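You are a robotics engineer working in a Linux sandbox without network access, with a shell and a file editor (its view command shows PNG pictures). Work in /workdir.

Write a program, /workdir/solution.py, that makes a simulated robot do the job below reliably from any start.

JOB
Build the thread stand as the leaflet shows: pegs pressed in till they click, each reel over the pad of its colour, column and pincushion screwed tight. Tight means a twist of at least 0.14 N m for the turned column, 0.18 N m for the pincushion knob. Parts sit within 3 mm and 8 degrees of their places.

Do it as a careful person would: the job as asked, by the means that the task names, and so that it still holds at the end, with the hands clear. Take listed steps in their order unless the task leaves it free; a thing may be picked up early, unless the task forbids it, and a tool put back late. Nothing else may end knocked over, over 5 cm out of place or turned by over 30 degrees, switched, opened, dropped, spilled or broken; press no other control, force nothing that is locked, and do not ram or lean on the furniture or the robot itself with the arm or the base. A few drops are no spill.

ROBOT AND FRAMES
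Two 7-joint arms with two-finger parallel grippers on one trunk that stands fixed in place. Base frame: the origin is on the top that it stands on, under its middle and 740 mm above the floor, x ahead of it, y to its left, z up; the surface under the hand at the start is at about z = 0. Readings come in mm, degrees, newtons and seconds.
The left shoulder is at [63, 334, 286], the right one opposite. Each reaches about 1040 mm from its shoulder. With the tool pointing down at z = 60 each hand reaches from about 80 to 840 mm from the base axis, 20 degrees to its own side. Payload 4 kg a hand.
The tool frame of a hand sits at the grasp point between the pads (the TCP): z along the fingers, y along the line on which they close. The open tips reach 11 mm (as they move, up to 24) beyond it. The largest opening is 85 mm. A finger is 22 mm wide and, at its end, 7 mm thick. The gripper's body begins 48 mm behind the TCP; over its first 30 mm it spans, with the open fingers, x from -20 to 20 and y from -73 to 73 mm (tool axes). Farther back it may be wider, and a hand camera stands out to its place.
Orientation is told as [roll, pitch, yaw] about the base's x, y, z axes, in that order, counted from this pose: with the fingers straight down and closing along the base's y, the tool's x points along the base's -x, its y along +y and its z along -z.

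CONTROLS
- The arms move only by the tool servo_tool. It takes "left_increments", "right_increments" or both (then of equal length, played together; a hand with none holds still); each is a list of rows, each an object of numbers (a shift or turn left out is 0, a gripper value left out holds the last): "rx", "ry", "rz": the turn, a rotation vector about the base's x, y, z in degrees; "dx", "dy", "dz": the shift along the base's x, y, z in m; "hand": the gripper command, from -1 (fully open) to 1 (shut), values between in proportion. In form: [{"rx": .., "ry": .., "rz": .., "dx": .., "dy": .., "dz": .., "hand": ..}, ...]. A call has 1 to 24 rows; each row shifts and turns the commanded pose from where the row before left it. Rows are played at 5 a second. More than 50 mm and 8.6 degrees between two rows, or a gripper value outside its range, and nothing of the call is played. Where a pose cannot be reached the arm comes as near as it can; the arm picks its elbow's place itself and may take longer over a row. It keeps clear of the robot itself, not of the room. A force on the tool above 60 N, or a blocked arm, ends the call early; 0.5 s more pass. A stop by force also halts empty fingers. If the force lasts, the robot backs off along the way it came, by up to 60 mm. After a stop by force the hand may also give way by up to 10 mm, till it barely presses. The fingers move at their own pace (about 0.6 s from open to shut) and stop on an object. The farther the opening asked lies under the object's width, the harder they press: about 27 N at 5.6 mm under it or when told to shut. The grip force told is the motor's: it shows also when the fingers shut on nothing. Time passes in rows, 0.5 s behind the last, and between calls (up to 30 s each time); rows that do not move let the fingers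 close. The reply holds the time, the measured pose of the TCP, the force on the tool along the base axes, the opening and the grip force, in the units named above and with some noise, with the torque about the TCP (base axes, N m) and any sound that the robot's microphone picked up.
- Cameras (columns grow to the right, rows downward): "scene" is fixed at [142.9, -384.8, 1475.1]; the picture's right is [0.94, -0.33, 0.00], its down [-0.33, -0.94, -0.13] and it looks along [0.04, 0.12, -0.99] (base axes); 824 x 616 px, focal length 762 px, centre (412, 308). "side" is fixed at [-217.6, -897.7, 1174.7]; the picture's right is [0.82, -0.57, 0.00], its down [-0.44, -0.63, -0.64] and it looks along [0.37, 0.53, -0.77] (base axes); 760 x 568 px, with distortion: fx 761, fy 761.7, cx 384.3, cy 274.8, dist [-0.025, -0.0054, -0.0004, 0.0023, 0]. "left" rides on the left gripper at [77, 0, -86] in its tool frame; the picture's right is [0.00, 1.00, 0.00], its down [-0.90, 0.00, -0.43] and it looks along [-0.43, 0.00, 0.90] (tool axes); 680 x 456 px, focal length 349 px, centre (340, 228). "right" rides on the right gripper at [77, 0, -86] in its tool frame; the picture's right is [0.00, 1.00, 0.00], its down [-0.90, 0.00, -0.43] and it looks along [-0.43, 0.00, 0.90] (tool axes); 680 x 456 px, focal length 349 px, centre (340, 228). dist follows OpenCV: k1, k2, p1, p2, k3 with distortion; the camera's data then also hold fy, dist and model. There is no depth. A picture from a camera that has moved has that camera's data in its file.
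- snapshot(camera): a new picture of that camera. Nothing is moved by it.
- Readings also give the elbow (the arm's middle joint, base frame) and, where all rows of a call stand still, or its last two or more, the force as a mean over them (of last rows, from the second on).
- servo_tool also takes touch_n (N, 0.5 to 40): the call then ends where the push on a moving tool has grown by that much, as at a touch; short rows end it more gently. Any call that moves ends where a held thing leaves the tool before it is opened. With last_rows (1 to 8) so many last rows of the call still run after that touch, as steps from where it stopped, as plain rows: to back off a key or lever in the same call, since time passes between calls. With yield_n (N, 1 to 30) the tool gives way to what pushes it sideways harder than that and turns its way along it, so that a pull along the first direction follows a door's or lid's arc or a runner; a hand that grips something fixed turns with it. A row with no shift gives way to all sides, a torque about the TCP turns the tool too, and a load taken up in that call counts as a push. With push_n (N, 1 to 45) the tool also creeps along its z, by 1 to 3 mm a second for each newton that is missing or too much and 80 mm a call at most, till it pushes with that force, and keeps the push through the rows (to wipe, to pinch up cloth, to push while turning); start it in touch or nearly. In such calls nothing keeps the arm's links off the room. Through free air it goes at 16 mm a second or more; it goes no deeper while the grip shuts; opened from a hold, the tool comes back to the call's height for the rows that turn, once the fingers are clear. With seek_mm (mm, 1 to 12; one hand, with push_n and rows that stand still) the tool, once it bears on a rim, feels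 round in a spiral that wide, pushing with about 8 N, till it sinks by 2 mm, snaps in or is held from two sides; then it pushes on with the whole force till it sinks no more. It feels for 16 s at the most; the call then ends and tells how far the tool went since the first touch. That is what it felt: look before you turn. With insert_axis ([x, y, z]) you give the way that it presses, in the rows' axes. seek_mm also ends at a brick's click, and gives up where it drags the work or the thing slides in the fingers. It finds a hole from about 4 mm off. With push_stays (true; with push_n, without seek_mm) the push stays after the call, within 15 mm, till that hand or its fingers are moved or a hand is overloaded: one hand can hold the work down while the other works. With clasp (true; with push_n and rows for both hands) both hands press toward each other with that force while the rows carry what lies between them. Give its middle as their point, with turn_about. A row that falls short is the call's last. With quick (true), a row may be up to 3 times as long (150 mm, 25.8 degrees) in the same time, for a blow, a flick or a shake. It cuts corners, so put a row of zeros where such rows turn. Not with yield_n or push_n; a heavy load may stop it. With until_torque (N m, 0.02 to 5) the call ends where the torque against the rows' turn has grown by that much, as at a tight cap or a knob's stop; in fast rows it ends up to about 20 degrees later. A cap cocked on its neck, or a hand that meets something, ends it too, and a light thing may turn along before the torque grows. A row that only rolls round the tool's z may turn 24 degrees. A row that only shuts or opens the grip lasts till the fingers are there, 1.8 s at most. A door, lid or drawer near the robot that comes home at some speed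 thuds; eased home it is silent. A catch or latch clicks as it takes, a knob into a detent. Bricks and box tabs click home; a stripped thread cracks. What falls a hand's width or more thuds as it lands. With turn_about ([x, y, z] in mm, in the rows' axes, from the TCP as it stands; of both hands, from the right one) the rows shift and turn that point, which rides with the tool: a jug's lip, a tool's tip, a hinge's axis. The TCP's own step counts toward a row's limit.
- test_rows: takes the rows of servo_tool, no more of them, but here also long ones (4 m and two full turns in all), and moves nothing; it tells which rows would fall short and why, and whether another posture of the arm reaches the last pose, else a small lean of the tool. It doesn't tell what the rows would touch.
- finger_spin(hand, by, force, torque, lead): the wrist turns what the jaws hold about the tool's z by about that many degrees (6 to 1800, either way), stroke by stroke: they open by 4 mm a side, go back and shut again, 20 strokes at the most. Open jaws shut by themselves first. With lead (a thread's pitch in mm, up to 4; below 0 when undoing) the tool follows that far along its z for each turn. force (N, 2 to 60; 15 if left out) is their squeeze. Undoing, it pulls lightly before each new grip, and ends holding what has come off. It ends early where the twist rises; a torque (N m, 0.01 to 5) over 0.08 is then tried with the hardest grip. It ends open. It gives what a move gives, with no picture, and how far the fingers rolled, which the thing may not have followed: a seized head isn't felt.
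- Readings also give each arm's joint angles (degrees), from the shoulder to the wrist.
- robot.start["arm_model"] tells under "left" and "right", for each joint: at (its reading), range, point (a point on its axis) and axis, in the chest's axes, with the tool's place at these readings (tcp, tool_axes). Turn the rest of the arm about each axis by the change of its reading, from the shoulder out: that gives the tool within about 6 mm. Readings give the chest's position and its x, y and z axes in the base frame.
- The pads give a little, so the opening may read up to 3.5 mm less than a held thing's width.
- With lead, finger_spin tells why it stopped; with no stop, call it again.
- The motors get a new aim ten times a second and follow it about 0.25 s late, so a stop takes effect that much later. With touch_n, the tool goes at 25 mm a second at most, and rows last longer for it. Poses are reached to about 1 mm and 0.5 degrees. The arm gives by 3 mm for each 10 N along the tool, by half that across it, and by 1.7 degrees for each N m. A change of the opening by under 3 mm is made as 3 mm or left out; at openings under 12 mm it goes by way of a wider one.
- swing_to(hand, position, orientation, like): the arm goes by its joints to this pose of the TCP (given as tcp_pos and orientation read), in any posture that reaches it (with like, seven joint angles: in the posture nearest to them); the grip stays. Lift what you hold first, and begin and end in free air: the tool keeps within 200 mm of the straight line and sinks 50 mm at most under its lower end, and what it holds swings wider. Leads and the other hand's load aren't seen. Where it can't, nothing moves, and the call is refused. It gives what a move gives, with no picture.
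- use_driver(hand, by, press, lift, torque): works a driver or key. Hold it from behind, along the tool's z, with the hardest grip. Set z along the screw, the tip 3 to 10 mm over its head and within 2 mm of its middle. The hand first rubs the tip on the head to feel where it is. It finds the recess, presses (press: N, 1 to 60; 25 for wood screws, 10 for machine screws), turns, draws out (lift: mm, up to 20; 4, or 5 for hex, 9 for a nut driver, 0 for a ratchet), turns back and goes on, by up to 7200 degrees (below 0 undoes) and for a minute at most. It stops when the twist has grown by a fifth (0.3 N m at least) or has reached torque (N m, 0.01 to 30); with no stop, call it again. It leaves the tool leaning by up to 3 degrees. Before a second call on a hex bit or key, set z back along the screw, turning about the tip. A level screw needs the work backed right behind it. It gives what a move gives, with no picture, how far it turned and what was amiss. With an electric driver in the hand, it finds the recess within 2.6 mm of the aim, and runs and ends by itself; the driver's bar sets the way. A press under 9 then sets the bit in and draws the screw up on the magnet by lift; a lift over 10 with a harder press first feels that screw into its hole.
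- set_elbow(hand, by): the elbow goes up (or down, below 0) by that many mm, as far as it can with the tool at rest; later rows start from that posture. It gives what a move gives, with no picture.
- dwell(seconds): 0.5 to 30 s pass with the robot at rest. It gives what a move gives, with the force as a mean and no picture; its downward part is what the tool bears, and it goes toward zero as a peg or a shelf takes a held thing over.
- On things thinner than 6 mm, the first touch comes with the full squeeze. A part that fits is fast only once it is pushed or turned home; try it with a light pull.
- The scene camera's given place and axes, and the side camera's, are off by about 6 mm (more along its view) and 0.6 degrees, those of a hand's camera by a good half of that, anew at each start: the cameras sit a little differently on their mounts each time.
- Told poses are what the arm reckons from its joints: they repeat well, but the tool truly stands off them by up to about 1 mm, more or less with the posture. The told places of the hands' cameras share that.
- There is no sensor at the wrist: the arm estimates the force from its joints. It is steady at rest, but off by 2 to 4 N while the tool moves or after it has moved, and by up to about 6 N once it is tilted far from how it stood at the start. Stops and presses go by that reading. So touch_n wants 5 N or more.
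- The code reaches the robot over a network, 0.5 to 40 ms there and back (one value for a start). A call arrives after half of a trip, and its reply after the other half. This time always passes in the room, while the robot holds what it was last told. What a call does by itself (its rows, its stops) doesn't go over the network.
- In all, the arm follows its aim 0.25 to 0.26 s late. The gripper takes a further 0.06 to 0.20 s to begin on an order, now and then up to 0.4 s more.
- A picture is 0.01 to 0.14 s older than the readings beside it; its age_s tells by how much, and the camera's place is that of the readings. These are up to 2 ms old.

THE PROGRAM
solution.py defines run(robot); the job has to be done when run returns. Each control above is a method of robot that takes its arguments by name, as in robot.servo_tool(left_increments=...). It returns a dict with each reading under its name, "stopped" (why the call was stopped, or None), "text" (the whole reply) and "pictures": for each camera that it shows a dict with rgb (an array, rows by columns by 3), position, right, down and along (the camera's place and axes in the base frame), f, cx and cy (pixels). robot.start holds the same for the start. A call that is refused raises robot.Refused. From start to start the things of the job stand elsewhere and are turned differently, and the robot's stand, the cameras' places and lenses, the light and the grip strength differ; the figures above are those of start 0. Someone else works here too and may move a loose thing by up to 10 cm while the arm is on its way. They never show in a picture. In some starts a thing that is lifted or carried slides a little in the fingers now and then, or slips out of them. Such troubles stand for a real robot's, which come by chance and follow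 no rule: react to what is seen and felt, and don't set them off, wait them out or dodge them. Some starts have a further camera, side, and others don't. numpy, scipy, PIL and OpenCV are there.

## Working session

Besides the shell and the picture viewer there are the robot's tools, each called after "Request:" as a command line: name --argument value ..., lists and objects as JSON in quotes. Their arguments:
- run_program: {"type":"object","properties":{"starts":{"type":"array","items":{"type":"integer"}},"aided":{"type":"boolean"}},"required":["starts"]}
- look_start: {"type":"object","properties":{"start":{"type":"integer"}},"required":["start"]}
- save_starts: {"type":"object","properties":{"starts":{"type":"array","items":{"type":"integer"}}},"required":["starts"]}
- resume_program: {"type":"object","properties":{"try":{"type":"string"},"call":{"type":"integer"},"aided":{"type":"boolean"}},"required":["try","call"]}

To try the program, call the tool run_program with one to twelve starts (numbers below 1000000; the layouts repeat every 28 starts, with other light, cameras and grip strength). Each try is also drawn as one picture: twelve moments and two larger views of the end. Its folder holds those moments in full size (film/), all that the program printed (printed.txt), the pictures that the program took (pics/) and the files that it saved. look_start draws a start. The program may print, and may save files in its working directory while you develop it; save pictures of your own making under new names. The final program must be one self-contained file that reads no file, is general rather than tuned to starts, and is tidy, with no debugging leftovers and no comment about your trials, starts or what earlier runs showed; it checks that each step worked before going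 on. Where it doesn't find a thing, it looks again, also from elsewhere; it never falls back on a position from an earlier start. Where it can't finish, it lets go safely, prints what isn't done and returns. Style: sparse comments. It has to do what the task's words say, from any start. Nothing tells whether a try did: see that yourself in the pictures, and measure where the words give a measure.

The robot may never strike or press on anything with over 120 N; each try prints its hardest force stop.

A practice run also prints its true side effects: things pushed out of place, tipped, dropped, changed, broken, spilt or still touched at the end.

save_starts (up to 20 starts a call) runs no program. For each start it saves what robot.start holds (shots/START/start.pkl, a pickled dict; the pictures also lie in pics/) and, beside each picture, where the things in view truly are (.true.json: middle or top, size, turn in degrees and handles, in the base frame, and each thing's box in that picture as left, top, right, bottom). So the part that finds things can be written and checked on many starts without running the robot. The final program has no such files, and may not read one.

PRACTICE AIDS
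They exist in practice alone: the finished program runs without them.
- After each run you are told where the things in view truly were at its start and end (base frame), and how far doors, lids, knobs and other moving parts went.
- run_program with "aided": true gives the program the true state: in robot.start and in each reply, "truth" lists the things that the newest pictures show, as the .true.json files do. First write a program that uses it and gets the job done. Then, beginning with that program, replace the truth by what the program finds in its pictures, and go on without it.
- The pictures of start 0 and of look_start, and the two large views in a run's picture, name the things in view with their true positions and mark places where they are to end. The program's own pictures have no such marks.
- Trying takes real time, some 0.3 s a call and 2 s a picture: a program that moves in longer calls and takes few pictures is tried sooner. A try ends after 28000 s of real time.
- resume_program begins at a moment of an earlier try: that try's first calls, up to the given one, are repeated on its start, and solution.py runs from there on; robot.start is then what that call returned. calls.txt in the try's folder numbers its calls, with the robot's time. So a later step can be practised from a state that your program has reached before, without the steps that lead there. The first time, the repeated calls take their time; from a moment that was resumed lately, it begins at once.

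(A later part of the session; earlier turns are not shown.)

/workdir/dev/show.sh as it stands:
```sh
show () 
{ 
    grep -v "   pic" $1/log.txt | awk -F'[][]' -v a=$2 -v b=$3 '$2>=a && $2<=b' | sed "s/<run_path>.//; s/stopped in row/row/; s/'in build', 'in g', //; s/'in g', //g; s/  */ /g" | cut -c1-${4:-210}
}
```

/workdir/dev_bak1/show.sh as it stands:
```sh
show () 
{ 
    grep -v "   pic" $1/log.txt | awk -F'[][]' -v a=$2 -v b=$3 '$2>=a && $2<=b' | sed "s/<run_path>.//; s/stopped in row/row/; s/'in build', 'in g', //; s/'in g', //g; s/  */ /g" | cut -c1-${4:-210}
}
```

Request:
run_program --starts '[100,101,102,103,104,105,106,107,108,109]' --aided true

```text
start 100: the program ran to its end; ended at 871 s after 416 calls; force stops 0; side effects: none; picture: runs/017_start100/film.png
truly, at the start (base frame, mm): thread stand foot middle [253.0, 206.0, 18.0], turned -84.0 degrees; red cotton reel middle [235.0, 616.0, 15.0], turned 3.0 degrees; yellow cotton reel middle [115.0, 532.0, 23.0], turned 170.0 degrees; green cotton reel middle [237.0, 447.0, 31.0], turned 6.0 degrees; blue cotton reel middle [162.0, 370.0, 31.0], turned 103.0 degrees; white cotton reel middle [109.0, 441.0, 23.0], turned -103.0 degrees; pin dish middle [249.0, -210.0, 16.0], turned 96.0 degrees; wooden peg middle [175.0, 20.0, 42.0], turned -90.0 degrees; wooden peg middle [175.0, -30.0, 42.0], turned -90.0 degrees; wooden peg middle [175.0, -80.0, 42.0], turned -90.0 degrees; wooden peg middle [175.0, -130.0, 42.0], turned -90.0 degrees; wooden peg middle [175.0, -180.0, 42.0], turned -90.0 degrees; turned column middle [250.0, 20.0, 63.0], turned -90.0 degrees; pincushion knob middle [340.0, -97.0, 33.0], turned 50.0 degrees; thread stand leaflet middle [543.0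, 309.0, 133.0], turned -94.0 degrees; thread stand board middle [280.0, -80.0, 12.0], turned -90.0 degrees
truly, at the end (base frame, mm): thread stand foot middle [253.0, 206.0, 18.0], turned -85.0 degrees; red cotton reel middle [199.0, 201.0, 56.0], turned 0.0 degrees; yellow cotton reel middle [241.0, 153.0, 56.0], turned 97.0 degrees; green cotton reel middle [301.0, 179.0, 56.0], turned -39.0 degrees; blue cotton reel middle [295.0, 243.0, 56.0], turned 23.0 degrees; white cotton reel middle [231.0, 256.0, 56.0], turned -179.0 degrees; pin dish middle [253.0, 207.0, 115.0], turned 134.0 degrees; wooden peg middle [199.0, 201.0, 56.0], turned -76.0 degrees; wooden peg middle [241.0, 153.0, 56.0], turned -91.0 degrees; wooden peg middle [301.0, 178.0, 56.0], turned -103.0 degrees; wooden peg middle [295.0, 243.0, 56.0], turned -87.0 degrees; wooden peg middle [232.0, 257.0, 56.0], turned -120.0 degrees; turned column middle [253.0, 206.0, 77.0], turned -69.0 degrees; pincushion knob middle [253.0, 206.0, 148.0], turned 84.0 degrees; reel board middle [280.0, 450.0, 9.0], turned -90.0 degrees; thread stand board middle [280.0, -80.0, 12.0], turned -90.0 degrees
The thread stand is built.
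sim 871 s, real 1539 s

start 101: the program ran to its end; ended at 938 s after 429 calls; force stops 0; side effects: none; picture: runs/017_start101/film.png
truly, at the start (base frame, mm): thread stand foot middle [285.0, -68.0, 18.0], turned 46.0 degrees; red cotton reel middle [401.0, 110.0, 31.0], turned -81.0 degrees; yellow cotton reel middle [222.0, 373.0, 15.0], turned 178.0 degrees; green cotton reel middle [293.0, 361.0, 23.0], turned -176.0 degrees; blue cotton reel middle [150.0, 143.0, 23.0], turned 163.0 degrees; white cotton reel middle [265.0, 267.0, 31.0], turned -122.0 degrees; pin dish middle [314.0, -479.0, 14.0], turned -89.0 degrees; wooden peg middle [225.0, -230.0, 42.0], turned -90.0 degrees; wooden peg middle [225.0, -280.0, 42.0], turned -90.0 degrees; wooden peg middle [225.0, -330.0, 42.0], turned -90.0 degrees; wooden peg middle [225.0, -380.0, 42.0], turned -90.0 degrees; wooden peg middle [225.0, -430.0, 42.0], turned -90.0 degrees; turned column middle [300.0, -230.0, 63.0], turned -90.0 degrees; pincushion knob middle [371.0, -283.0, 33.0], turned 178.0 degrees; thread stand leaflet middle [586.0, 17.0, 133.0], turned -87.0 degrees; reel board middle [330.0, 200.0, 9.0], turned -90.0 degrees
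truly, at the end (base frame, mm): thread stand foot middle [285.0, -68.0, 18.0], turned 45.0 degrees; red cotton reel middle [323.0, -107.0, 56.0], turned -26.0 degrees; yellow cotton reel middle [333.0, -43.0, 56.0], turned 135.0 degrees; green cotton reel middle [276.0, -14.0, 56.0], turned 173.0 degrees; blue cotton reel middle [231.0, -60.0, 56.0], turned 151.0 degrees; white cotton reel middle [260.0, -117.0, 56.0], turned -79.0 degrees; pin dish middle [285.0, -68.0, 115.0], turned -33.0 degrees; wooden peg middle [324.0, -107.0, 56.0], turned -106.0 degrees; wooden peg middle [333.0, -43.0, 56.0], turned -77.0 degrees; wooden peg middle [276.0, -14.0, 56.0], turned -79.0 degrees; wooden peg middle [230.0, -60.0, 56.0], turned -27.0 degrees; wooden peg middle [260.0, -117.0, 56.0], turned -30.0 degrees; turned column middle [285.0, -68.0, 77.0], turned -94.0 degrees; pincushion knob middle [285.0, -68.0, 148.0], turned -144.0 degrees; thread stand board middle [330.0, -329.0, 12.0], turned -90.0 degrees; reel board middle [330.0, 200.0, 9.0], turned -90.0 degrees
Setback: the blue reel is not where it was.
The thread stand is built.
sim 938 s, real 1635 s

start 102: the program ran to its end; ended at 825 s after 363 calls; force stops 0; side effects: none; picture: runs/017_start102/film.png
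truly, at the start (base frame, mm): thread stand foot middle [223.0, -23.0, 18.0], turned -72.0 degrees; red cotton reel middle [324.0, 148.0, 31.0], turned 176.0 degrees; yellow cotton reel middle [218.0, 276.0, 31.0], turned 18.0 degrees; green cotton reel middle [234.0, 436.0, 15.0], turned -7.0 degrees; blue cotton reel middle [78.0, 239.0, 23.0], turned -67.0 degrees; white cotton reel middle [130.0, 391.0, 26.0], turned 91.0 degrees; pin dish middle [259.0, -314.0, 16.0], turned 89.0 degrees; wooden peg middle [175.0, -180.0, 42.0], turned -90.0 degrees; wooden peg middle [175.0, -230.0, 42.0], turned -90.0 degrees; wooden peg middle [175.0, -280.0, 42.0], turned -90.0 degrees; wooden peg middle [175.0, -330.0, 42.0], turned -90.0 degrees; wooden peg middle [175.0, -380.0, 42.0], turned -90.0 degrees; turned column middle [250.0, -180.0, 63.0], turned -90.0 degrees; pincushion knob middle [364.0, -179.0, 33.0], turned -164.0 degrees; thread stand leaflet middle [546.0, 69.0, 133.0], turned -88.0 degrees; reel board middle [280.0, 250.0, 9.0], turned -90.0 degrees
truly, at the end (base frame, mm): thread stand foot middle [222.0, -23.0, 18.0], turned -72.0 degrees; red cotton reel middle [171.0, -40.0, 56.0], turned 138.0 degrees; yellow cotton reel middle [223.0, -77.0, 56.0], turned 28.0 degrees; green cotton reel middle [275.0, -40.0, 56.0], turned -76.0 degrees; blue cotton reel middle [255.0, 21.0, 56.0], turned 48.0 degrees; white cotton reel middle [190.0, 22.0, 56.0], turned 55.0 degrees; pin dish middle [222.0, -23.0, 115.0], turned 104.0 degrees; wooden peg middle [170.0, -40.0, 56.0], turned -88.0 degrees; wooden peg middle [222.0, -78.0, 56.0], turned -91.0 degrees; wooden peg middle [275.0, -40.0, 56.0], turned -80.0 degrees; wooden peg middle [255.0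, 22.0, 56.0], turned -154.0 degrees; wooden peg middle [190.0, 22.0, 56.0], turned 167.0 degrees; turned column middle [222.0, -23.0, 77.0], turned -87.0 degrees; pincushion knob middle [222.0, -23.0, 148.0], turned -148.0 degrees; thread stand board middle [280.0, -279.0, 12.0], turned -90.0 degrees; reel board middle [280.0, 250.0, 9.0], turned -90.0 degrees
The thread stand is built.
sim 825 s, real 1542 s

start 103: the program ran to its end; ended at 885 s after 432 calls; force stops 0; side effects: none; picture: runs/017_start103/film.png
truly, at the start (base frame, mm): thread stand foot middle [272.0, -78.0, 18.0], turned -25.0 degrees; red cotton reel middle [404.0, 156.0, 31.0], turned 117.0 degrees; yellow cotton reel middle [157.0, 248.0, 23.0], turned -166.0 degrees; green cotton reel middle [371.0, 220.0, 31.0], turned -64.0 degrees; blue cotton reel middle [130.0, 177.0, 23.0], turned 139.0 degrees; white cotton reel middle [222.0, 268.0, 31.0], turned -4.0 degrees; pin dish middle [315.0, -443.0, 16.0], turned 22.0 degrees; wooden peg middle [225.0, -230.0, 42.0], turned -90.0 degrees; wooden peg middle [225.0, -280.0, 42.0], turned -90.0 degrees; wooden peg middle [225.0, -330.0, 42.0], turned -90.0 degrees; wooden peg middle [225.0, -380.0, 42.0], turned -90.0 degrees; wooden peg middle [225.0, -430.0, 42.0], turned -90.0 degrees; turned column middle [300.0, -230.0, 63.0], turned -90.0 degrees; pincushion knob middle [376.0, -266.0, 33.0], turned -151.0 degrees; thread stand leaflet middle [593.0, -28.0, 133.0], turned -88.0 degrees; thread stand board middle [330.0, -330.0, 12.0], turned -90.0 degrees
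truly, at the end (base frame, mm): thread stand foot middle [272.0, -78.0, 18.0], turned -25.0 degrees; red cotton reel middle [249.0, -127.0, 56.0], turned 113.0 degrees; yellow cotton reel middle [312.0, -115.0, 56.0], turned -168.0 degrees; green cotton reel middle [320.0, -51.0, 56.0], turned -78.0 degrees; blue cotton reel middle [261.0, -24.0, 56.0], turned 109.0 degrees; white cotton reel middle [217.0, -71.0, 56.0], turned -36.0 degrees; pin dish middle [272.0, -77.0, 115.0], turned 77.0 degrees; wooden peg middle [248.0, -128.0, 56.0], turned -105.0 degrees; wooden peg middle [312.0, -116.0, 56.0], turned -83.0 degrees; wooden peg middle [320.0, -51.0, 56.0], turned -71.0 degrees; wooden peg middle [262.0, -24.0, 56.0], turned -24.0 degrees; wooden peg middle [217.0, -71.0, 56.0], turned -11.0 degrees; turned column middle [272.0, -78.0, 77.0], turned -86.0 degrees; pincushion knob middle [272.0, -78.0, 148.0], turned -112.0 degrees; thread stand board middle [330.0, -329.0, 12.0], turned -90.0 degrees; reel board middle [330.0, 200.0, 9.0], turned -90.0 degrees
Setback: the right arm stopped in row 7 (right hand): the held thing left the tool.
The thread stand is built.
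sim 885 s, real 1580 s

start 104: the program ran to its end; ended at 340 s after 254 calls; force stops 0; side effects: none; picture: runs/017_start104/film.png
truly, at the start (base frame, mm): thread stand foot middle [350.0, -159.0, 18.0], turned -170.0 degrees; red cotton reel middle [329.0, 170.0, 31.0], turned 8.0 degrees; yellow cotton reel middle [272.0, 195.0, 31.0], turned -69.0 degrees; green cotton reel middle [410.0, 9.0, 31.0], turned -105.0 degrees; blue cotton reel middle [118.0, -8.0, 23.0], turned 44.0 degrees; white cotton reel middle [157.0, 113.0, 23.0], turned 22.0 degrees; pin dish middle [322.0, -559.0, 16.0], turned -119.0 degrees; wooden peg middle [225.0, -330.0, 42.0], turned -90.0 degrees; wooden peg middle [225.0, -380.0, 42.0], turned -90.0 degrees; wooden peg middle [225.0, -430.0, 42.0], turned -90.0 degrees; wooden peg middle [225.0, -480.0, 42.0], turned -90.0 degrees; wooden peg middle [225.0, -530.0, 42.0], turned -90.0 degrees; turned column middle [300.0, -330.0, 63.0], turned -90.0 degrees; pincushion knob middle [410.0, -306.0, 33.0], turned -153.0 degrees; reel board middle [330.0, 100.0, 9.0], turned -90.0 degrees; thread stand board middle [330.0, -430.0, 12.0], turned -90.0 degrees
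truly, at the end (base frame, mm): thread stand foot middle [350.0, -159.0, 18.0], turned -170.0 degrees; red cotton reel middle [329.0, 170.0, 31.0], turned 8.0 degrees; yellow cotton reel middle [272.0, 195.0, 31.0], turned -69.0 degrees; green cotton reel middle [410.0, 9.0, 31.0], turned -105.0 degrees; blue cotton reel middle [118.0, -8.0, 23.0], turned 44.0 degrees; white cotton reel middle [157.0, 113.0, 23.0], turned 22.0 degrees; pin dish middle [322.0, -559.0, 16.0], turned -119.0 degrees; wooden peg middle [225.0, -330.0, 42.0], turned -90.0 degrees; wooden peg middle [225.0, -380.0, 42.0], turned -90.0 degrees; wooden peg middle [225.0, -430.0, 42.0], turned -90.0 degrees; wooden peg middle [225.0, -480.0, 42.0], turned -90.0 degrees; wooden peg middle [225.0, -530.0, 42.0], turned -90.0 degrees; turned column middle [300.0, -330.0, 63.0], turned -90.0 degrees; pincushion knob middle [410.0, -306.0, 33.0], turned -153.0 degrees; reel board middle [330.0, 100.0, 9.0], turned -90.0 degrees; thread stand board middle [330.0, -430.0, 12.0], turned -90.0 degrees
Setback: the foot is not to be seen.
Setback: the foot is not to be seen.
Setback: the foot is not to be seen.
Setback: the foot is not to be seen.
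Setback: the foot is not to be seen.
Setback: the foot is not to be seen.
Setback: the foot is not to be seen.
Setback: the foot is not to be seen.
Setback: the foot is not to be seen.
Setback: the foot is not to be seen.
Setback: the foot is not to be seen.
Giving up: the peg in the red pad could not be fitted.
Not done: peg in the red pad, peg in the yellow pad, peg in the green pad, peg in the blue pad, peg in the white pad, red reel, yellow reel, green reel, blue reel, white reel, column, dish, knob.
sim 340 s, real 305 s

start 105: the program ran to its end; ended at 920 s after 428 calls; force stops 0; side effects: none; picture: runs/017_start105/film.png
truly, at the start (base frame, mm): thread stand foot middle [321.0, -186.0, 18.0], turned -85.0 degrees; red cotton reel middle [393.0, -12.0, 31.0], turned 111.0 degrees; yellow cotton reel middle [142.0, 180.0, 23.0], turned 114.0 degrees; green cotton reel middle [365.0, 277.0, 15.0], turned 179.0 degrees; white cotton reel middle [153.0, 121.0, 15.0], turned 89.0 degrees; pin dish middle [308.0, -570.0, 15.0], turned 83.0 degrees; wooden peg middle [225.0, -330.0, 42.0], turned -90.0 degrees; wooden peg middle [225.0, -380.0, 42.0], turned -90.0 degrees; wooden peg middle [225.0, -430.0, 42.0], turned -90.0 degrees; wooden peg middle [225.0, -480.0, 42.0], turned -90.0 degrees; wooden peg middle [225.0, -530.0, 42.0], turned -90.0 degrees; turned column middle [300.0, -330.0, 63.0], turned -90.0 degrees; pincushion knob middle [365.0, -456.0, 33.0], turned -161.0 degrees; thread stand leaflet middle [600.0, -110.0, 133.0], turned -91.0 degrees; thread stand board middle [330.0, -430.0, 12.0], turned -90.0 degrees; reel board middle [330.0, 100.0, 9.0], turned -90.0 degrees
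truly, at the end (base frame, mm): thread stand foot middle [321.0, -187.0, 18.0], turned -85.0 degrees; red cotton reel middle [266.0, -192.0, 56.0], turned 94.0 degrees; yellow cotton reel middle [308.0, -241.0, 56.0], turned 64.0 degrees; green cotton reel middle [368.0, -215.0, 56.0], turned 149.0 degrees; blue cotton reel middle [362.0, -151.0, 56.0], turned 165.0 degrees; white cotton reel middle [299.0, -137.0, 56.0], turned -60.0 degrees; pin dish middle [321.0, -187.0, 115.0], turned 161.0 degrees; wooden peg middle [266.0, -191.0, 56.0], turned -89.0 degrees; wooden peg middle [308.0, -240.0, 56.0], turned -71.0 degrees; wooden peg middle [368.0, -215.0, 56.0], turned -73.0 degrees; wooden peg middle [362.0, -151.0, 56.0], turned -16.0 degrees; wooden peg middle [299.0, -136.0, 56.0], turned -11.0 degrees; turned column middle [321.0, -187.0, 77.0], turned -88.0 degrees; pincushion knob middle [321.0, -187.0, 148.0], turned -105.0 degrees; thread stand board middle [329.0, -429.0, 12.0], turned -90.0 degrees; reel board middle [330.0, 100.0, 9.0], turned -90.0 degrees
Setback: the right arm stopped in row 7 (right hand): the held thing left the tool.
The thread stand is built.
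sim 920 s, real 1706 s

start 106: the program ran to its end; ended at 1154 s after 621 calls; force stops 0; side effects: none; picture: runs/017_start106/film.png
truly, at the start (base frame, mm): thread stand foot middle [290.0, -161.0, 18.0], turned 156.0 degrees; red cotton reel middle [378.0, 143.0, 31.0], turned 58.0 degrees; yellow cotton reel middle [149.0, 110.0, 23.0], turned 70.0 degrees; green cotton reel middle [293.0, 193.0, 31.0], turned -97.0 degrees; blue cotton reel middle [169.0, 34.0, 15.0], turned 87.0 degrees; white cotton reel middle [201.0, 176.0, 31.0], turned 25.0 degrees; pin dish middle [299.0, -585.0, 14.0], turned 84.0 degrees; wooden peg middle [225.0, -330.0, 42.0], turned -90.0 degrees; wooden peg middle [225.0, -380.0, 42.0], turned -90.0 degrees; wooden peg middle [225.0, -430.0, 42.0], turned -90.0 degrees; wooden peg middle [225.0, -480.0, 42.0], turned -90.0 degrees; wooden peg middle [225.0, -530.0, 42.0], turned -90.0 degrees; turned column middle [300.0, -330.0, 63.0], turned -90.0 degrees; pincushion knob middle [397.0, -383.0, 33.0], turned 65.0 degrees; thread stand leaflet middle [604.0, -82.0, 133.0], turned -96.0 degrees; thread stand board middle [330.0, -430.0, 12.0], turned -90.0 degrees
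truly, at the end (base frame, mm): thread stand foot middle [290.0, -161.0, 18.0], turned 156.0 degrees; red cotton reel middle [312.0, -111.0, 56.0], turned 59.0 degrees; yellow cotton reel middle [249.0, -124.0, 56.0], turned 42.0 degrees; green cotton reel middle [242.0, -189.0, 56.0], turned -81.0 degrees; blue cotton reel middle [302.0, -215.0, 56.0], turned -150.0 degrees; white cotton reel middle [345.0, -166.0, 56.0], turned -27.0 degrees; pin dish middle [290.0, -161.0, 115.0], turned 178.0 degrees; wooden peg middle [249.0, -125.0, 56.0], turned -102.0 degrees; wooden peg middle [242.0, -189.0, 56.0], turned -81.0 degrees; wooden peg middle [302.0, -215.0, 56.0], turned -57.0 degrees; wooden peg middle [345.0, -167.0, 56.0], turned -14.0 degrees; wooden peg middle [312.0, -111.0, 56.0], turned -19.0 degrees; turned column middle [290.0, -161.0, 77.0], turned -59.0 degrees; pincushion knob middle [290.0, -161.0, 148.0], turned 118.0 degrees; thread stand board middle [330.0, -430.0, 12.0], turned -90.0 degrees; reel board middle [330.0, 100.0, 9.0], turned -90.0 degrees
Setback: the foot is not to be seen.
Setback: the foot is not to be seen.
Setback: the foot is not to be seen.
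Setback: the foot is not to be seen.
Setback: the foot is not to be seen.
Setback: the foot is not to be seen.
Setback: the right arm stopped in row 4 (right hand): the held thing left the tool.
Setback: the right arm stopped in row 4 (right hand): the held thing left the tool.
Setback: the dish is not where it was.
Setback: the right arm stopped in row 8 (right hand): the held thing left the tool.
The thread stand is built.
sim 1154 s, real 1786 s

start 107: the program ran to its end; ended at 778 s after 352 calls; force stops 0; side effects: none; picture: runs/017_start107/film.png
truly, at the start (base frame, mm): thread stand foot middle [226.0, 189.0, 18.0], turned -94.0 degrees; red cotton reel middle [298.0, 389.0, 31.0], turned -77.0 degrees; yellow cotton reel middle [159.0, 529.0, 31.0], turned -145.0 degrees; green cotton reel middle [290.0, 559.0, 31.0], turned 66.0 degrees; blue cotton reel middle [107.0, 431.0, 23.0], turned -69.0 degrees; white cotton reel middle [193.0, 475.0, 31.0], turned 13.0 degrees; pin dish middle [264.0, -238.0, 13.0], turned -39.0 degrees; wooden peg middle [175.0, 20.0, 42.0], turned -90.0 degrees; wooden peg middle [175.0, -30.0, 42.0], turned -90.0 degrees; wooden peg middle [175.0, -80.0, 42.0], turned -90.0 degrees; wooden peg middle [175.0, -130.0, 42.0], turned -90.0 degrees; wooden peg middle [175.0, -180.0, 42.0], turned -90.0 degrees; turned column middle [250.0, 20.0, 63.0], turned -90.0 degrees; pincushion knob middle [281.0, -111.0, 33.0], turned 107.0 degrees; thread stand leaflet middle [547.0, 99.0, 133.0], turned -91.0 degrees; thread stand board middle [280.0, -80.0, 12.0], turned -90.0 degrees
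truly, at the end (base frame, mm): thread stand foot middle [226.0, 189.0, 18.0], turned -94.0 degrees; red cotton reel middle [172.0, 193.0, 56.0], turned -76.0 degrees; yellow cotton reel middle [206.0, 138.0, 56.0], turned 122.0 degrees; green cotton reel middle [269.0, 155.0, 56.0], turned 0.0 degrees; blue cotton reel middle [274.0, 219.0, 56.0], turned 149.0 degrees; white cotton reel middle [213.0, 243.0, 56.0], turned -28.0 degrees; pin dish middle [227.0, 189.0, 115.0], turned 8.0 degrees; wooden peg middle [172.0, 193.0, 56.0], turned -77.0 degrees; wooden peg middle [206.0, 138.0, 56.0], turned -92.0 degrees; wooden peg middle [269.0, 154.0, 56.0], turned -89.0 degrees; wooden peg middle [273.0, 219.0, 56.0], turned -75.0 degrees; wooden peg middle [213.0, 243.0, 56.0], turned -64.0 degrees; turned column middle [226.0, 189.0, 77.0], turned -76.0 degrees; pincushion knob middle [226.0, 189.0, 148.0], turned 141.0 degrees; reel board middle [280.0, 450.0, 9.0], turned -90.0 degrees; thread stand board middle [280.0, -80.0, 12.0], turned -90.0 degrees
Setback: the fingers did not get hold of the knob.
The thread stand is built.
sim 778 s, real 1510 s

start 108: the program ran to its end; ended at 786 s after 362 calls; force stops 0; side effects: none; picture: runs/017_start108/film.png
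truly, at the start (base frame, mm): thread stand foot middle [236.0, 235.0, 18.0], turned 109.0 degrees; red cotton reel middle [255.0, 594.0, 31.0], turned 88.0 degrees; yellow cotton reel middle [113.0, 506.0, 31.0], turned -71.0 degrees; green cotton reel middle [191.0, 515.0, 31.0], turned 131.0 degrees; blue cotton reel middle [28.0, 440.0, 23.0], turned 83.0 degrees; white cotton reel middle [50.0, 599.0, 23.0], turned 96.0 degrees; pin dish middle [215.0, -108.0, 16.0], turned -90.0 degrees; wooden peg middle [125.0, 70.0, 42.0], turned -90.0 degrees; wooden peg middle [125.0, 20.0, 42.0], turned -90.0 degrees; wooden peg middle [125.0, -30.0, 42.0], turned -90.0 degrees; wooden peg middle [125.0, -80.0, 42.0], turned -90.0 degrees; wooden peg middle [125.0, -130.0, 42.0], turned -90.0 degrees; turned column middle [200.0, 70.0, 63.0], turned -90.0 degrees; pincushion knob middle [308.0, -121.0, 33.0], turned 76.0 degrees; thread stand leaflet middle [478.0, 320.0, 133.0], turned -88.0 degrees; thread stand board middle [230.0, -30.0, 12.0], turned -90.0 degrees
truly, at the end (base frame, mm): thread stand foot middle [236.0, 235.0, 18.0], turned 108.0 degrees; red cotton reel middle [289.0, 252.0, 56.0], turned 75.0 degrees; yellow cotton reel middle [235.0, 290.0, 56.0], turned -144.0 degrees; green cotton reel middle [183.0, 252.0, 56.0], turned 44.0 degrees; blue cotton reel middle [204.0, 190.0, 56.0], turned -57.0 degrees; white cotton reel middle [269.0, 191.0, 56.0], turned -3.0 degrees; pin dish middle [237.0, 235.0, 115.0], turned -72.0 degrees; wooden peg middle [288.0, 253.0, 56.0], turned -91.0 degrees; wooden peg middle [236.0, 290.0, 56.0], turned 5.0 degrees; wooden peg middle [184.0, 252.0, 56.0], turned -56.0 degrees; wooden peg middle [204.0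, 190.0, 56.0], turned -93.0 degrees; wooden peg middle [269.0, 191.0, 56.0], turned -104.0 degrees; turned column middle [236.0, 235.0, 77.0], turned -82.0 degrees; pincushion knob middle [236.0, 235.0, 148.0], turned 102.0 degrees; reel board middle [225.0, 516.0, 9.0], turned -91.0 degrees; thread stand leaflet middle [478.0, 320.0, 133.0], turned -88.0 degrees
The thread stand is built.
sim 786 s, real 1510 s

start 109: the program ran to its end; ended at 1027 s after 502 calls; force stops 0; side effects: none; picture: runs/017_start109/film.png
truly, at the start (base frame, mm): thread stand foot middle [291.0, -71.0, 18.0], turned -71.0 degrees; red cotton reel middle [387.0, 289.0, 31.0], turned -46.0 degrees; yellow cotton reel middle [156.0, 322.0, 23.0], turned 29.0 degrees; green cotton reel middle [397.0, 141.0, 31.0], turned -79.0 degrees; blue cotton reel middle [147.0, 121.0, 23.0], turned -95.0 degrees; white cotton reel middle [212.0, 243.0, 31.0], turned 69.0 degrees; pin dish middle [321.0, -453.0, 16.0], turned 71.0 degrees; wooden peg middle [225.0, -230.0, 42.0], turned -90.0 degrees; wooden peg middle [225.0, -280.0, 42.0], turned -90.0 degrees; wooden peg middle [225.0, -330.0, 42.0], turned -90.0 degrees; wooden peg middle [225.0, -380.0, 42.0], turned -90.0 degrees; wooden peg middle [225.0, -430.0, 42.0], turned -90.0 degrees; turned column middle [300.0, -230.0, 63.0], turned -90.0 degrees; pincushion knob middle [409.0, -219.0, 33.0], turned 117.0 degrees; thread stand leaflet middle [587.0, -61.0, 133.0], turned -87.0 degrees; thread stand board middle [330.0, -330.0, 12.0], turned -90.0 degrees
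truly, at the end (base frame, mm): thread stand foot middle [291.0, -71.0, 18.0], turned -70.0 degrees; red cotton reel middle [239.0, -89.0, 56.0], turned 16.0 degrees; yellow cotton reel middle [292.0, -125.0, 56.0], turned 59.0 degrees; green cotton reel middle [343.0, -86.0, 56.0], turned -77.0 degrees; blue cotton reel middle [321.0, -25.0, 56.0], turned -104.0 degrees; white cotton reel middle [256.0, -27.0, 56.0], turned 57.0 degrees; pin dish middle [291.0, -70.0, 115.0], turned 119.0 degrees; wooden peg middle [239.0, -89.0, 56.0], turned -84.0 degrees; wooden peg middle [292.0, -126.0, 56.0], turned -82.0 degrees; wooden peg middle [343.0, -86.0, 56.0], turned -78.0 degrees; wooden peg middle [322.0, -25.0, 56.0], turned -39.0 degrees; wooden peg middle [257.0, -27.0, 56.0], turned -34.0 degrees; turned column middle [291.0, -71.0, 77.0], turned -93.0 degrees; pincushion knob middle [291.0, -71.0, 148.0], turned 168.0 degrees; thread stand board middle [330.0, -329.0, 12.0], turned -90.0 degrees; reel board middle [330.0, 200.0, 9.0], turned -90.0 degrees
Setback: the knob is not in its place.
Setback: the knob is not where it was.
Setback: the right arm stopped in row 24 (right hand): the held thing left the tool.
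The thread stand is built.
sim 1027 s, real 1687 s
```

```bash
cd /workdir/runs; . ../dev/show.sh; show 017_start104 0 130 200 | head -20; echo; show 017_start106 0 260 200 | grep -v swing | head -30; ls 017_start104/pics | head -20; cat ../dev/data.py; cat ../dev/lib.py | head -40
```

```text
[10] #3 swing_to r {} [ 360.5 -280.3 309.5] F [-1.8 0. -0.7] Tz -0.06 w 85.1 
[22] #6 swing_to l {} [360.2 280.1 310.2] F [ 0.3 -1.5 0.4] Tz 0.04 w 85.1 
[22] SURVEY call 6
[26] #9 swing_to l {} [229.9 90.3 310. ] F [ 1.2 -0.2 -0.2] Tz 0.16 w 85.1 
[41] foot found False False [0.52, 0.52, 0.09, 0.09]
[41] TROUBLE Trouble: the foot is not to be seen ['in survey']
[41] SURVEY call 27
[49] #30 swing_to l {} [205.4 45.1 264.6] F [ 0. -0.7 -0.5] Tz 0.09 w 85.1 
[56] #37 swing_to r {} [ 199.8 -559.5 309.7] F [-1.8 -0.4 0.5] Tz -0.01 w 85.1 
[63] #40 swing_to r {} [205.1 -45.2 264.7] F [-2.5 -0.9 -0.5] Tz -0.09 w 85.1 
[72] #49 swing_to r {} [ 314.9 -455.1 265.1] F [-1.2 -1.3 0.1] Tz 0.01 w 85.1 
[74] foot found False False [0.39, 0.42, 0.11, 0.11]
[74] TROUBLE Trouble: the foot is not to be seen ['in survey']
[74] SURVEY call 51
[87] #60 swing_to r {} [ 174.7 -515.2 264.2] F [-1.8 -0.8 -1.1] Tz 0.05 w 85.1 
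[94] #63 swing_to r {} [219.8 -70. 269.9] F [-1.9 0.1 -1.9] Tz 0.15 w 85.1 
[103] #72 swing_to r {} [ 330. -479.6 269.5] F [-1.4 -0.5 -0.2] Tz -0.08 w 85.1 
[104] foot found False False [0.54, 0.55, 0.08, 0.08]
[104] TROUBLE Trouble: the foot is not to be seen ['in survey']
[104] SURVEY call 74

[24] SURVEY call 6
[41] foot found False False [0.52, 0.52, 0.09, 0.09]
[41] TROUBLE Trouble: the foot is not to be seen ['in survey']
[41] SURVEY call 26
[73] foot found False False [0.46, 0.46, 0.1, 0.1]
[73] TROUBLE Trouble: the foot is not to be seen ['in survey']
[73] SURVEY call 49
[101] foot found False False [0.48, 0.48]
[101] TROUBLE Trouble: the foot is not to be seen ['in survey']
[101] SURVEY call 71
[133] foot found False False [0.53, 0.53, 0.1, 0.1]
[133] TROUBLE Trouble: the foot is not to be seen ['in survey']
[133] SURVEY call 95
[163] foot found False False [0.46, 0.48, 0.09, 0.1]
[163] TROUBLE Trouble: the foot is not to be seen ['in survey']
[163] SURVEY call 118
[194] foot found False False [0.48, 0.48]
[194] TROUBLE Trouble: the foot is not to be seen ['in survey']
[194] SURVEY call 141
[222] foot found True foot [ 289.7 -159.4 17.5] t0.0 err [-0.3 1.6 -0.5] tt0 [0.57, 0.57]
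[227] test_rows every row is in reach
[241] trim left [-0.3 1.1 3.1 0.1 -0.1 -0. ] [0.96, 0.96]
000_left.json
000_left.png
000_right.json
000_right.png
000_scene.json
000_scene.png
000_side.json
000_side.png
010_left.json
010_left.png
014_left.json
014_left.png
016_left.json
016_left.png
018_left.json
018_left.png
020_right.json
020_right.png
023_right.json
023_right.png
import glob,pickle,re
def load_runs(pattern='../runs/009_start*'):
    out={}
    for d in sorted(glob.glob(pattern)):
        try: D=pickle.load(open(d+'/shots.pkl','rb'))
        except Exception: continue
        s=int(re.search(r'start(\d+)',d).group(1))
        for sh in D['shots']:
            sh['cam']['rgb']=cv2.imdecode(sh['png'],1)[:,:,::-1].copy()
        out[s]=D['shots']
    return out
def merged_truth(shots):
    th={}
    for sh in shots:
        for t in sh['truth']:
            th[(t['name'],round(t['centre'][1]/10) if 'peg' in t['name'] else 0)]=t
    return list(th.values())
def old_view(f,eye,opening=85.):
    o=pickle.load(open(f'../runs/{f}.pkl','rb')); h,c=list(o['pictures'].items())[0]
    Rc=np.column_stack([c['right'],c['down'],c['along']]); Rt=Rc@np.column_stack([[0,1,0],[-.903,0,-.4297],[-.4297,0,.903]]).T
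    v=View(c,eye,(c['position']-Rt@[77,0,-86.5],Rt),opening,BODIES); v.tag=f.split('/')[1]; v.name=h; v.truth=o['truth']; return v
import json
def run_views(d,numbers=None,eyes=None,opening=85.,first=None):
    eyes=eyes or {'left':Eye(),'right':Eye()}; out=[]
    fs=[f for f in sorted(glob.glob(f'../runs/{d}/pics/*.json'),key=lambda f:int(os.path.basename(f).split('_')[0])) if not os.path.basename(f).startswith('000') and 'true' not in f]
    if numbers is not None: fs=[fs[i-1] for i in numbers if i<=len(fs)]
    for f in fs:
        c=json.load(open(f)); h=os.path.basename(f)[:-5].split('_')[1]
        c={k:(np.array(v) if isinstance(v,list) else v) for k,v in c.items()}
        c['rgb']=cv2.imread(f[:-5]+'.png')[:,:,::-1].copy()
        Rc=np.column_stack([c['right'],c['down'],c['along']]); Rt=Rc@np.column_stack([[0,1,0],[-.903,0,-.4297],[-.4297,0,.903]]).T
        v=View(c,eyes[h],(c['position']-Rt@[77,0,-86.5],Rt),opening,BODIES); v.tag=os.path.basename(f)[:-5]; v.name=h; out.append(v)
    return eyes,out
import time,sys,os
for f in ('p1_geom','p3_arm','p2a_view','p2b_find','p2c_scene','p4_plan','data','truthlib'):
    if os.path.exists(f+'.py'): exec(compile(open(f+'.py').read(),f+'.py','exec'))
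np.set_printoptions(precision=2,suppress=True,linewidth=200)
class _A:
    def __init__(s,y): s.shoulder=np.array([60.,y,286.])
BODIES=trunk([_A(330),_A(-330)])
def make_views(shots):
    eyes={'left':Eye(),'right':Eye()}; out=[]
    for sh in shots:
        v=View(sh['cam'],eyes[sh['hand']],sh['pose'],sh['opening'],BODIES); v.tag=sh['tag']; v.name=sh['hand']; v.truth=sh['truth']; out.append(v)
    return eyes,out
def draw(view,things,others=(),zoom=3,pad=25,size=None):
    P=[]
    for t in things:
        p,_=contour(t,view.camera()[0],1.5); P.append(p[view.sees(p,[*things,*others])])
    uv=view.project(np.concatenate(P))
    if len(uv)<3: return None
    lo=np.maximum(uv.min(0)-pad,0).astype(int); hi=np.minimum(uv.max(0)+pad,view.size).astype(int)
    if size: zoom=size/(hi-lo).max()
    im=cv2.resize(view.picture['rgb'][lo[1]:hi[1],lo[0]:hi[0],::-1],None,fx=zoom,fy=zoom,interpolation=cv2.INTER_CUBIC)
    for q in (uv-lo+.5)*zoom-.5: cv2.circle(im,tuple((q*16).round().astype(int)),14,(255,0,255),-1,cv2.LINE_AA,4)
    return im
def sheet(ims,cols,name='../my/m1.png'):
    ims=[i for i in ims if i is not None]
    H=max(i.shape[0] for i in ims); W=max(i.shape[1] for i in ims)
    ims=[np.pad(i,((0,H-i.shape[0]),(0,W-i.shape[1]),(0,0))) for i in ims]
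    while len(ims)%cols: ims.append(np.zeros_like(ims[0]))
    cv2.imwrite(name,np.vstack([np.hstack(ims[i:i+cols]) for i in range(0,len(ims),cols)]))
def calibrated(s,shots):
    W=pickle.load(open('worlds.pkl','rb'))[s]
    eyes,views=make_views(shots)
    for h in eyes: eyes[h].trim=W['trim'][h].copy()
    return eyes,views
```

```bash
cd /workdir/runs; . ../dev/show.sh; grep -h -m1 "foot found" 01[1457]_start*/log.txt | sed 's/.*tt0//' | tr '\n' ' '; echo; grep -n -A16 "def find_foot" ../dev_bak1/p2c_scene.py; grep -h "foot found" 017*/log.txt | grep True | sed 's/.*tt0//' | tr '\n' ' '; for s in 101 103 105 106 107 109; do echo == $s; grep TROUBLE 017_start$s/log.txt | grep -v "foot is not to" | cut -c1-150; done
```

```text
 [0.69, 0.7]  [0.85, 0.86]  [0.62, 0.62]  [0.7, 0.7] [41]   foot found False False [0.52, 0.52, 0.09, 0.09]  [0.69, 0.71] [41]   foot found False False [0.52, 0.52, 0.09, 0.09]  [0.78, 0.77]  [0.78, 0.78]  [0.63, 0.63] 
46:    def find_foot(self, views):
47-        postures = [self.stand(Foot([0, 0, 0], turn)) for turn in np.arange(0, 360, 10.0)]
48-        for _, things, chosen, _ in candidates(postures, views, self.ground, [], 2)[:1]:
49-            if likeness(things, chosen, self.ground)[0] > 0.7:
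50-                self.foot = Foot(things[0].base, heading(things[1].base - things[0].base))
51-                for slack in (7.0, 3.0):
52-                    self.fit_foot(chosen, slack=slack)
53-                return True
54-        return False
55-
56-    def fit_foot(self, views, others=(), slack=4.0, eye=None, without=None):
57-        """Corrects the foot's place, and the camera's if its eye is given; False if the foot is not there."""
58-        def foot(x):
59-            return Foot(self.foot.base + [x[0], x[1], 0], self.foot.turn + x[2])
60-
61-        spread = [slack] * 3 + ([3, 3, 7, 0.35, 0.35, 0.35] if eye else [])
62-        x, _, support = fit(lambda x: self.stand(foot(x), without), spread, views, others, slack, trimmed=bool(eye))
 [0.69, 0.7]  [0.85, 0.86]  [0.8, 0.79]  [0.62, 0.62]  [0.7, 0.7]  [0.8, 0.8]  [0.69, 0.71]  [0.84, 0.84]  [0.57, 0.57]  [0.78, 0.78]  [0.74, 0.74]  [0.76, 0.75]  [0.76, 0.76]  [0.78, 0.77]  [0.84, 0.84]  [0.78, 0.78]  [0.63, 0.63]  [0.8, 0.8]  [0.8, 0.8]  [0.76, 0.76] == 101
[442] TROUBLE <run_path>.Trouble: the blue reel is not where it was ['in build', 'in g', 'in install', 'in fetch', 'in pick_up', 'in g', 'in close_in'
== 103
[596] TROUBLE <run_path>.Stopped: the right arm stopped in row 7 (right hand): the held thing left the tool ['in build', 'in g', 'in install', 'in mou
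== 105
[399] TROUBLE <run_path>.Stopped: the right arm stopped in row 7 (right hand): the held thing left the tool ['in build', 'in g', 'in install', 'in mou
== 106
[740] TROUBLE <run_path>.Stopped: the right arm stopped in row 4 (right hand): the held thing left the tool ['in build', 'in g', 'in install', 'in mou
[786] TROUBLE <run_path>.Stopped: the right arm stopped in row 4 (right hand): the held thing left the tool ['in build', 'in g', 'in install', 'in fet
[828] TROUBLE <run_path>.Trouble: the dish is not where it was ['in build', 'in g', 'in install', 'in fetch', 'in pick_up', 'in g', 'in close_in']
[877] TROUBLE <run_path>.Stopped: the right arm stopped in row 8 (right hand): the held thing left the tool ['in build', 'in g', 'in install', 'in mou
== 107
[541] TROUBLE <run_path>.Trouble: the fingers did not get hold of the knob ['in build', 'in g', 'in install', 'in fetch', 'in pick_up', 'in take']
== 109
[632] TROUBLE <run_path>.Trouble: the knob is not in its place ['in build', 'in g', 'in install', 'in screw', 'in check_seat']
[710] TROUBLE <run_path>.Trouble: the knob is not where it was ['in build', 'in g', 'in install', 'in fetch', 'in pick_up', 'in g', 'in close_in']
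[777] TROUBLE <run_path>.Stopped: the right arm stopped in row 24 (right hand): the held thing left the tool ['in build', 'in g', 'in install', 'in fe
```

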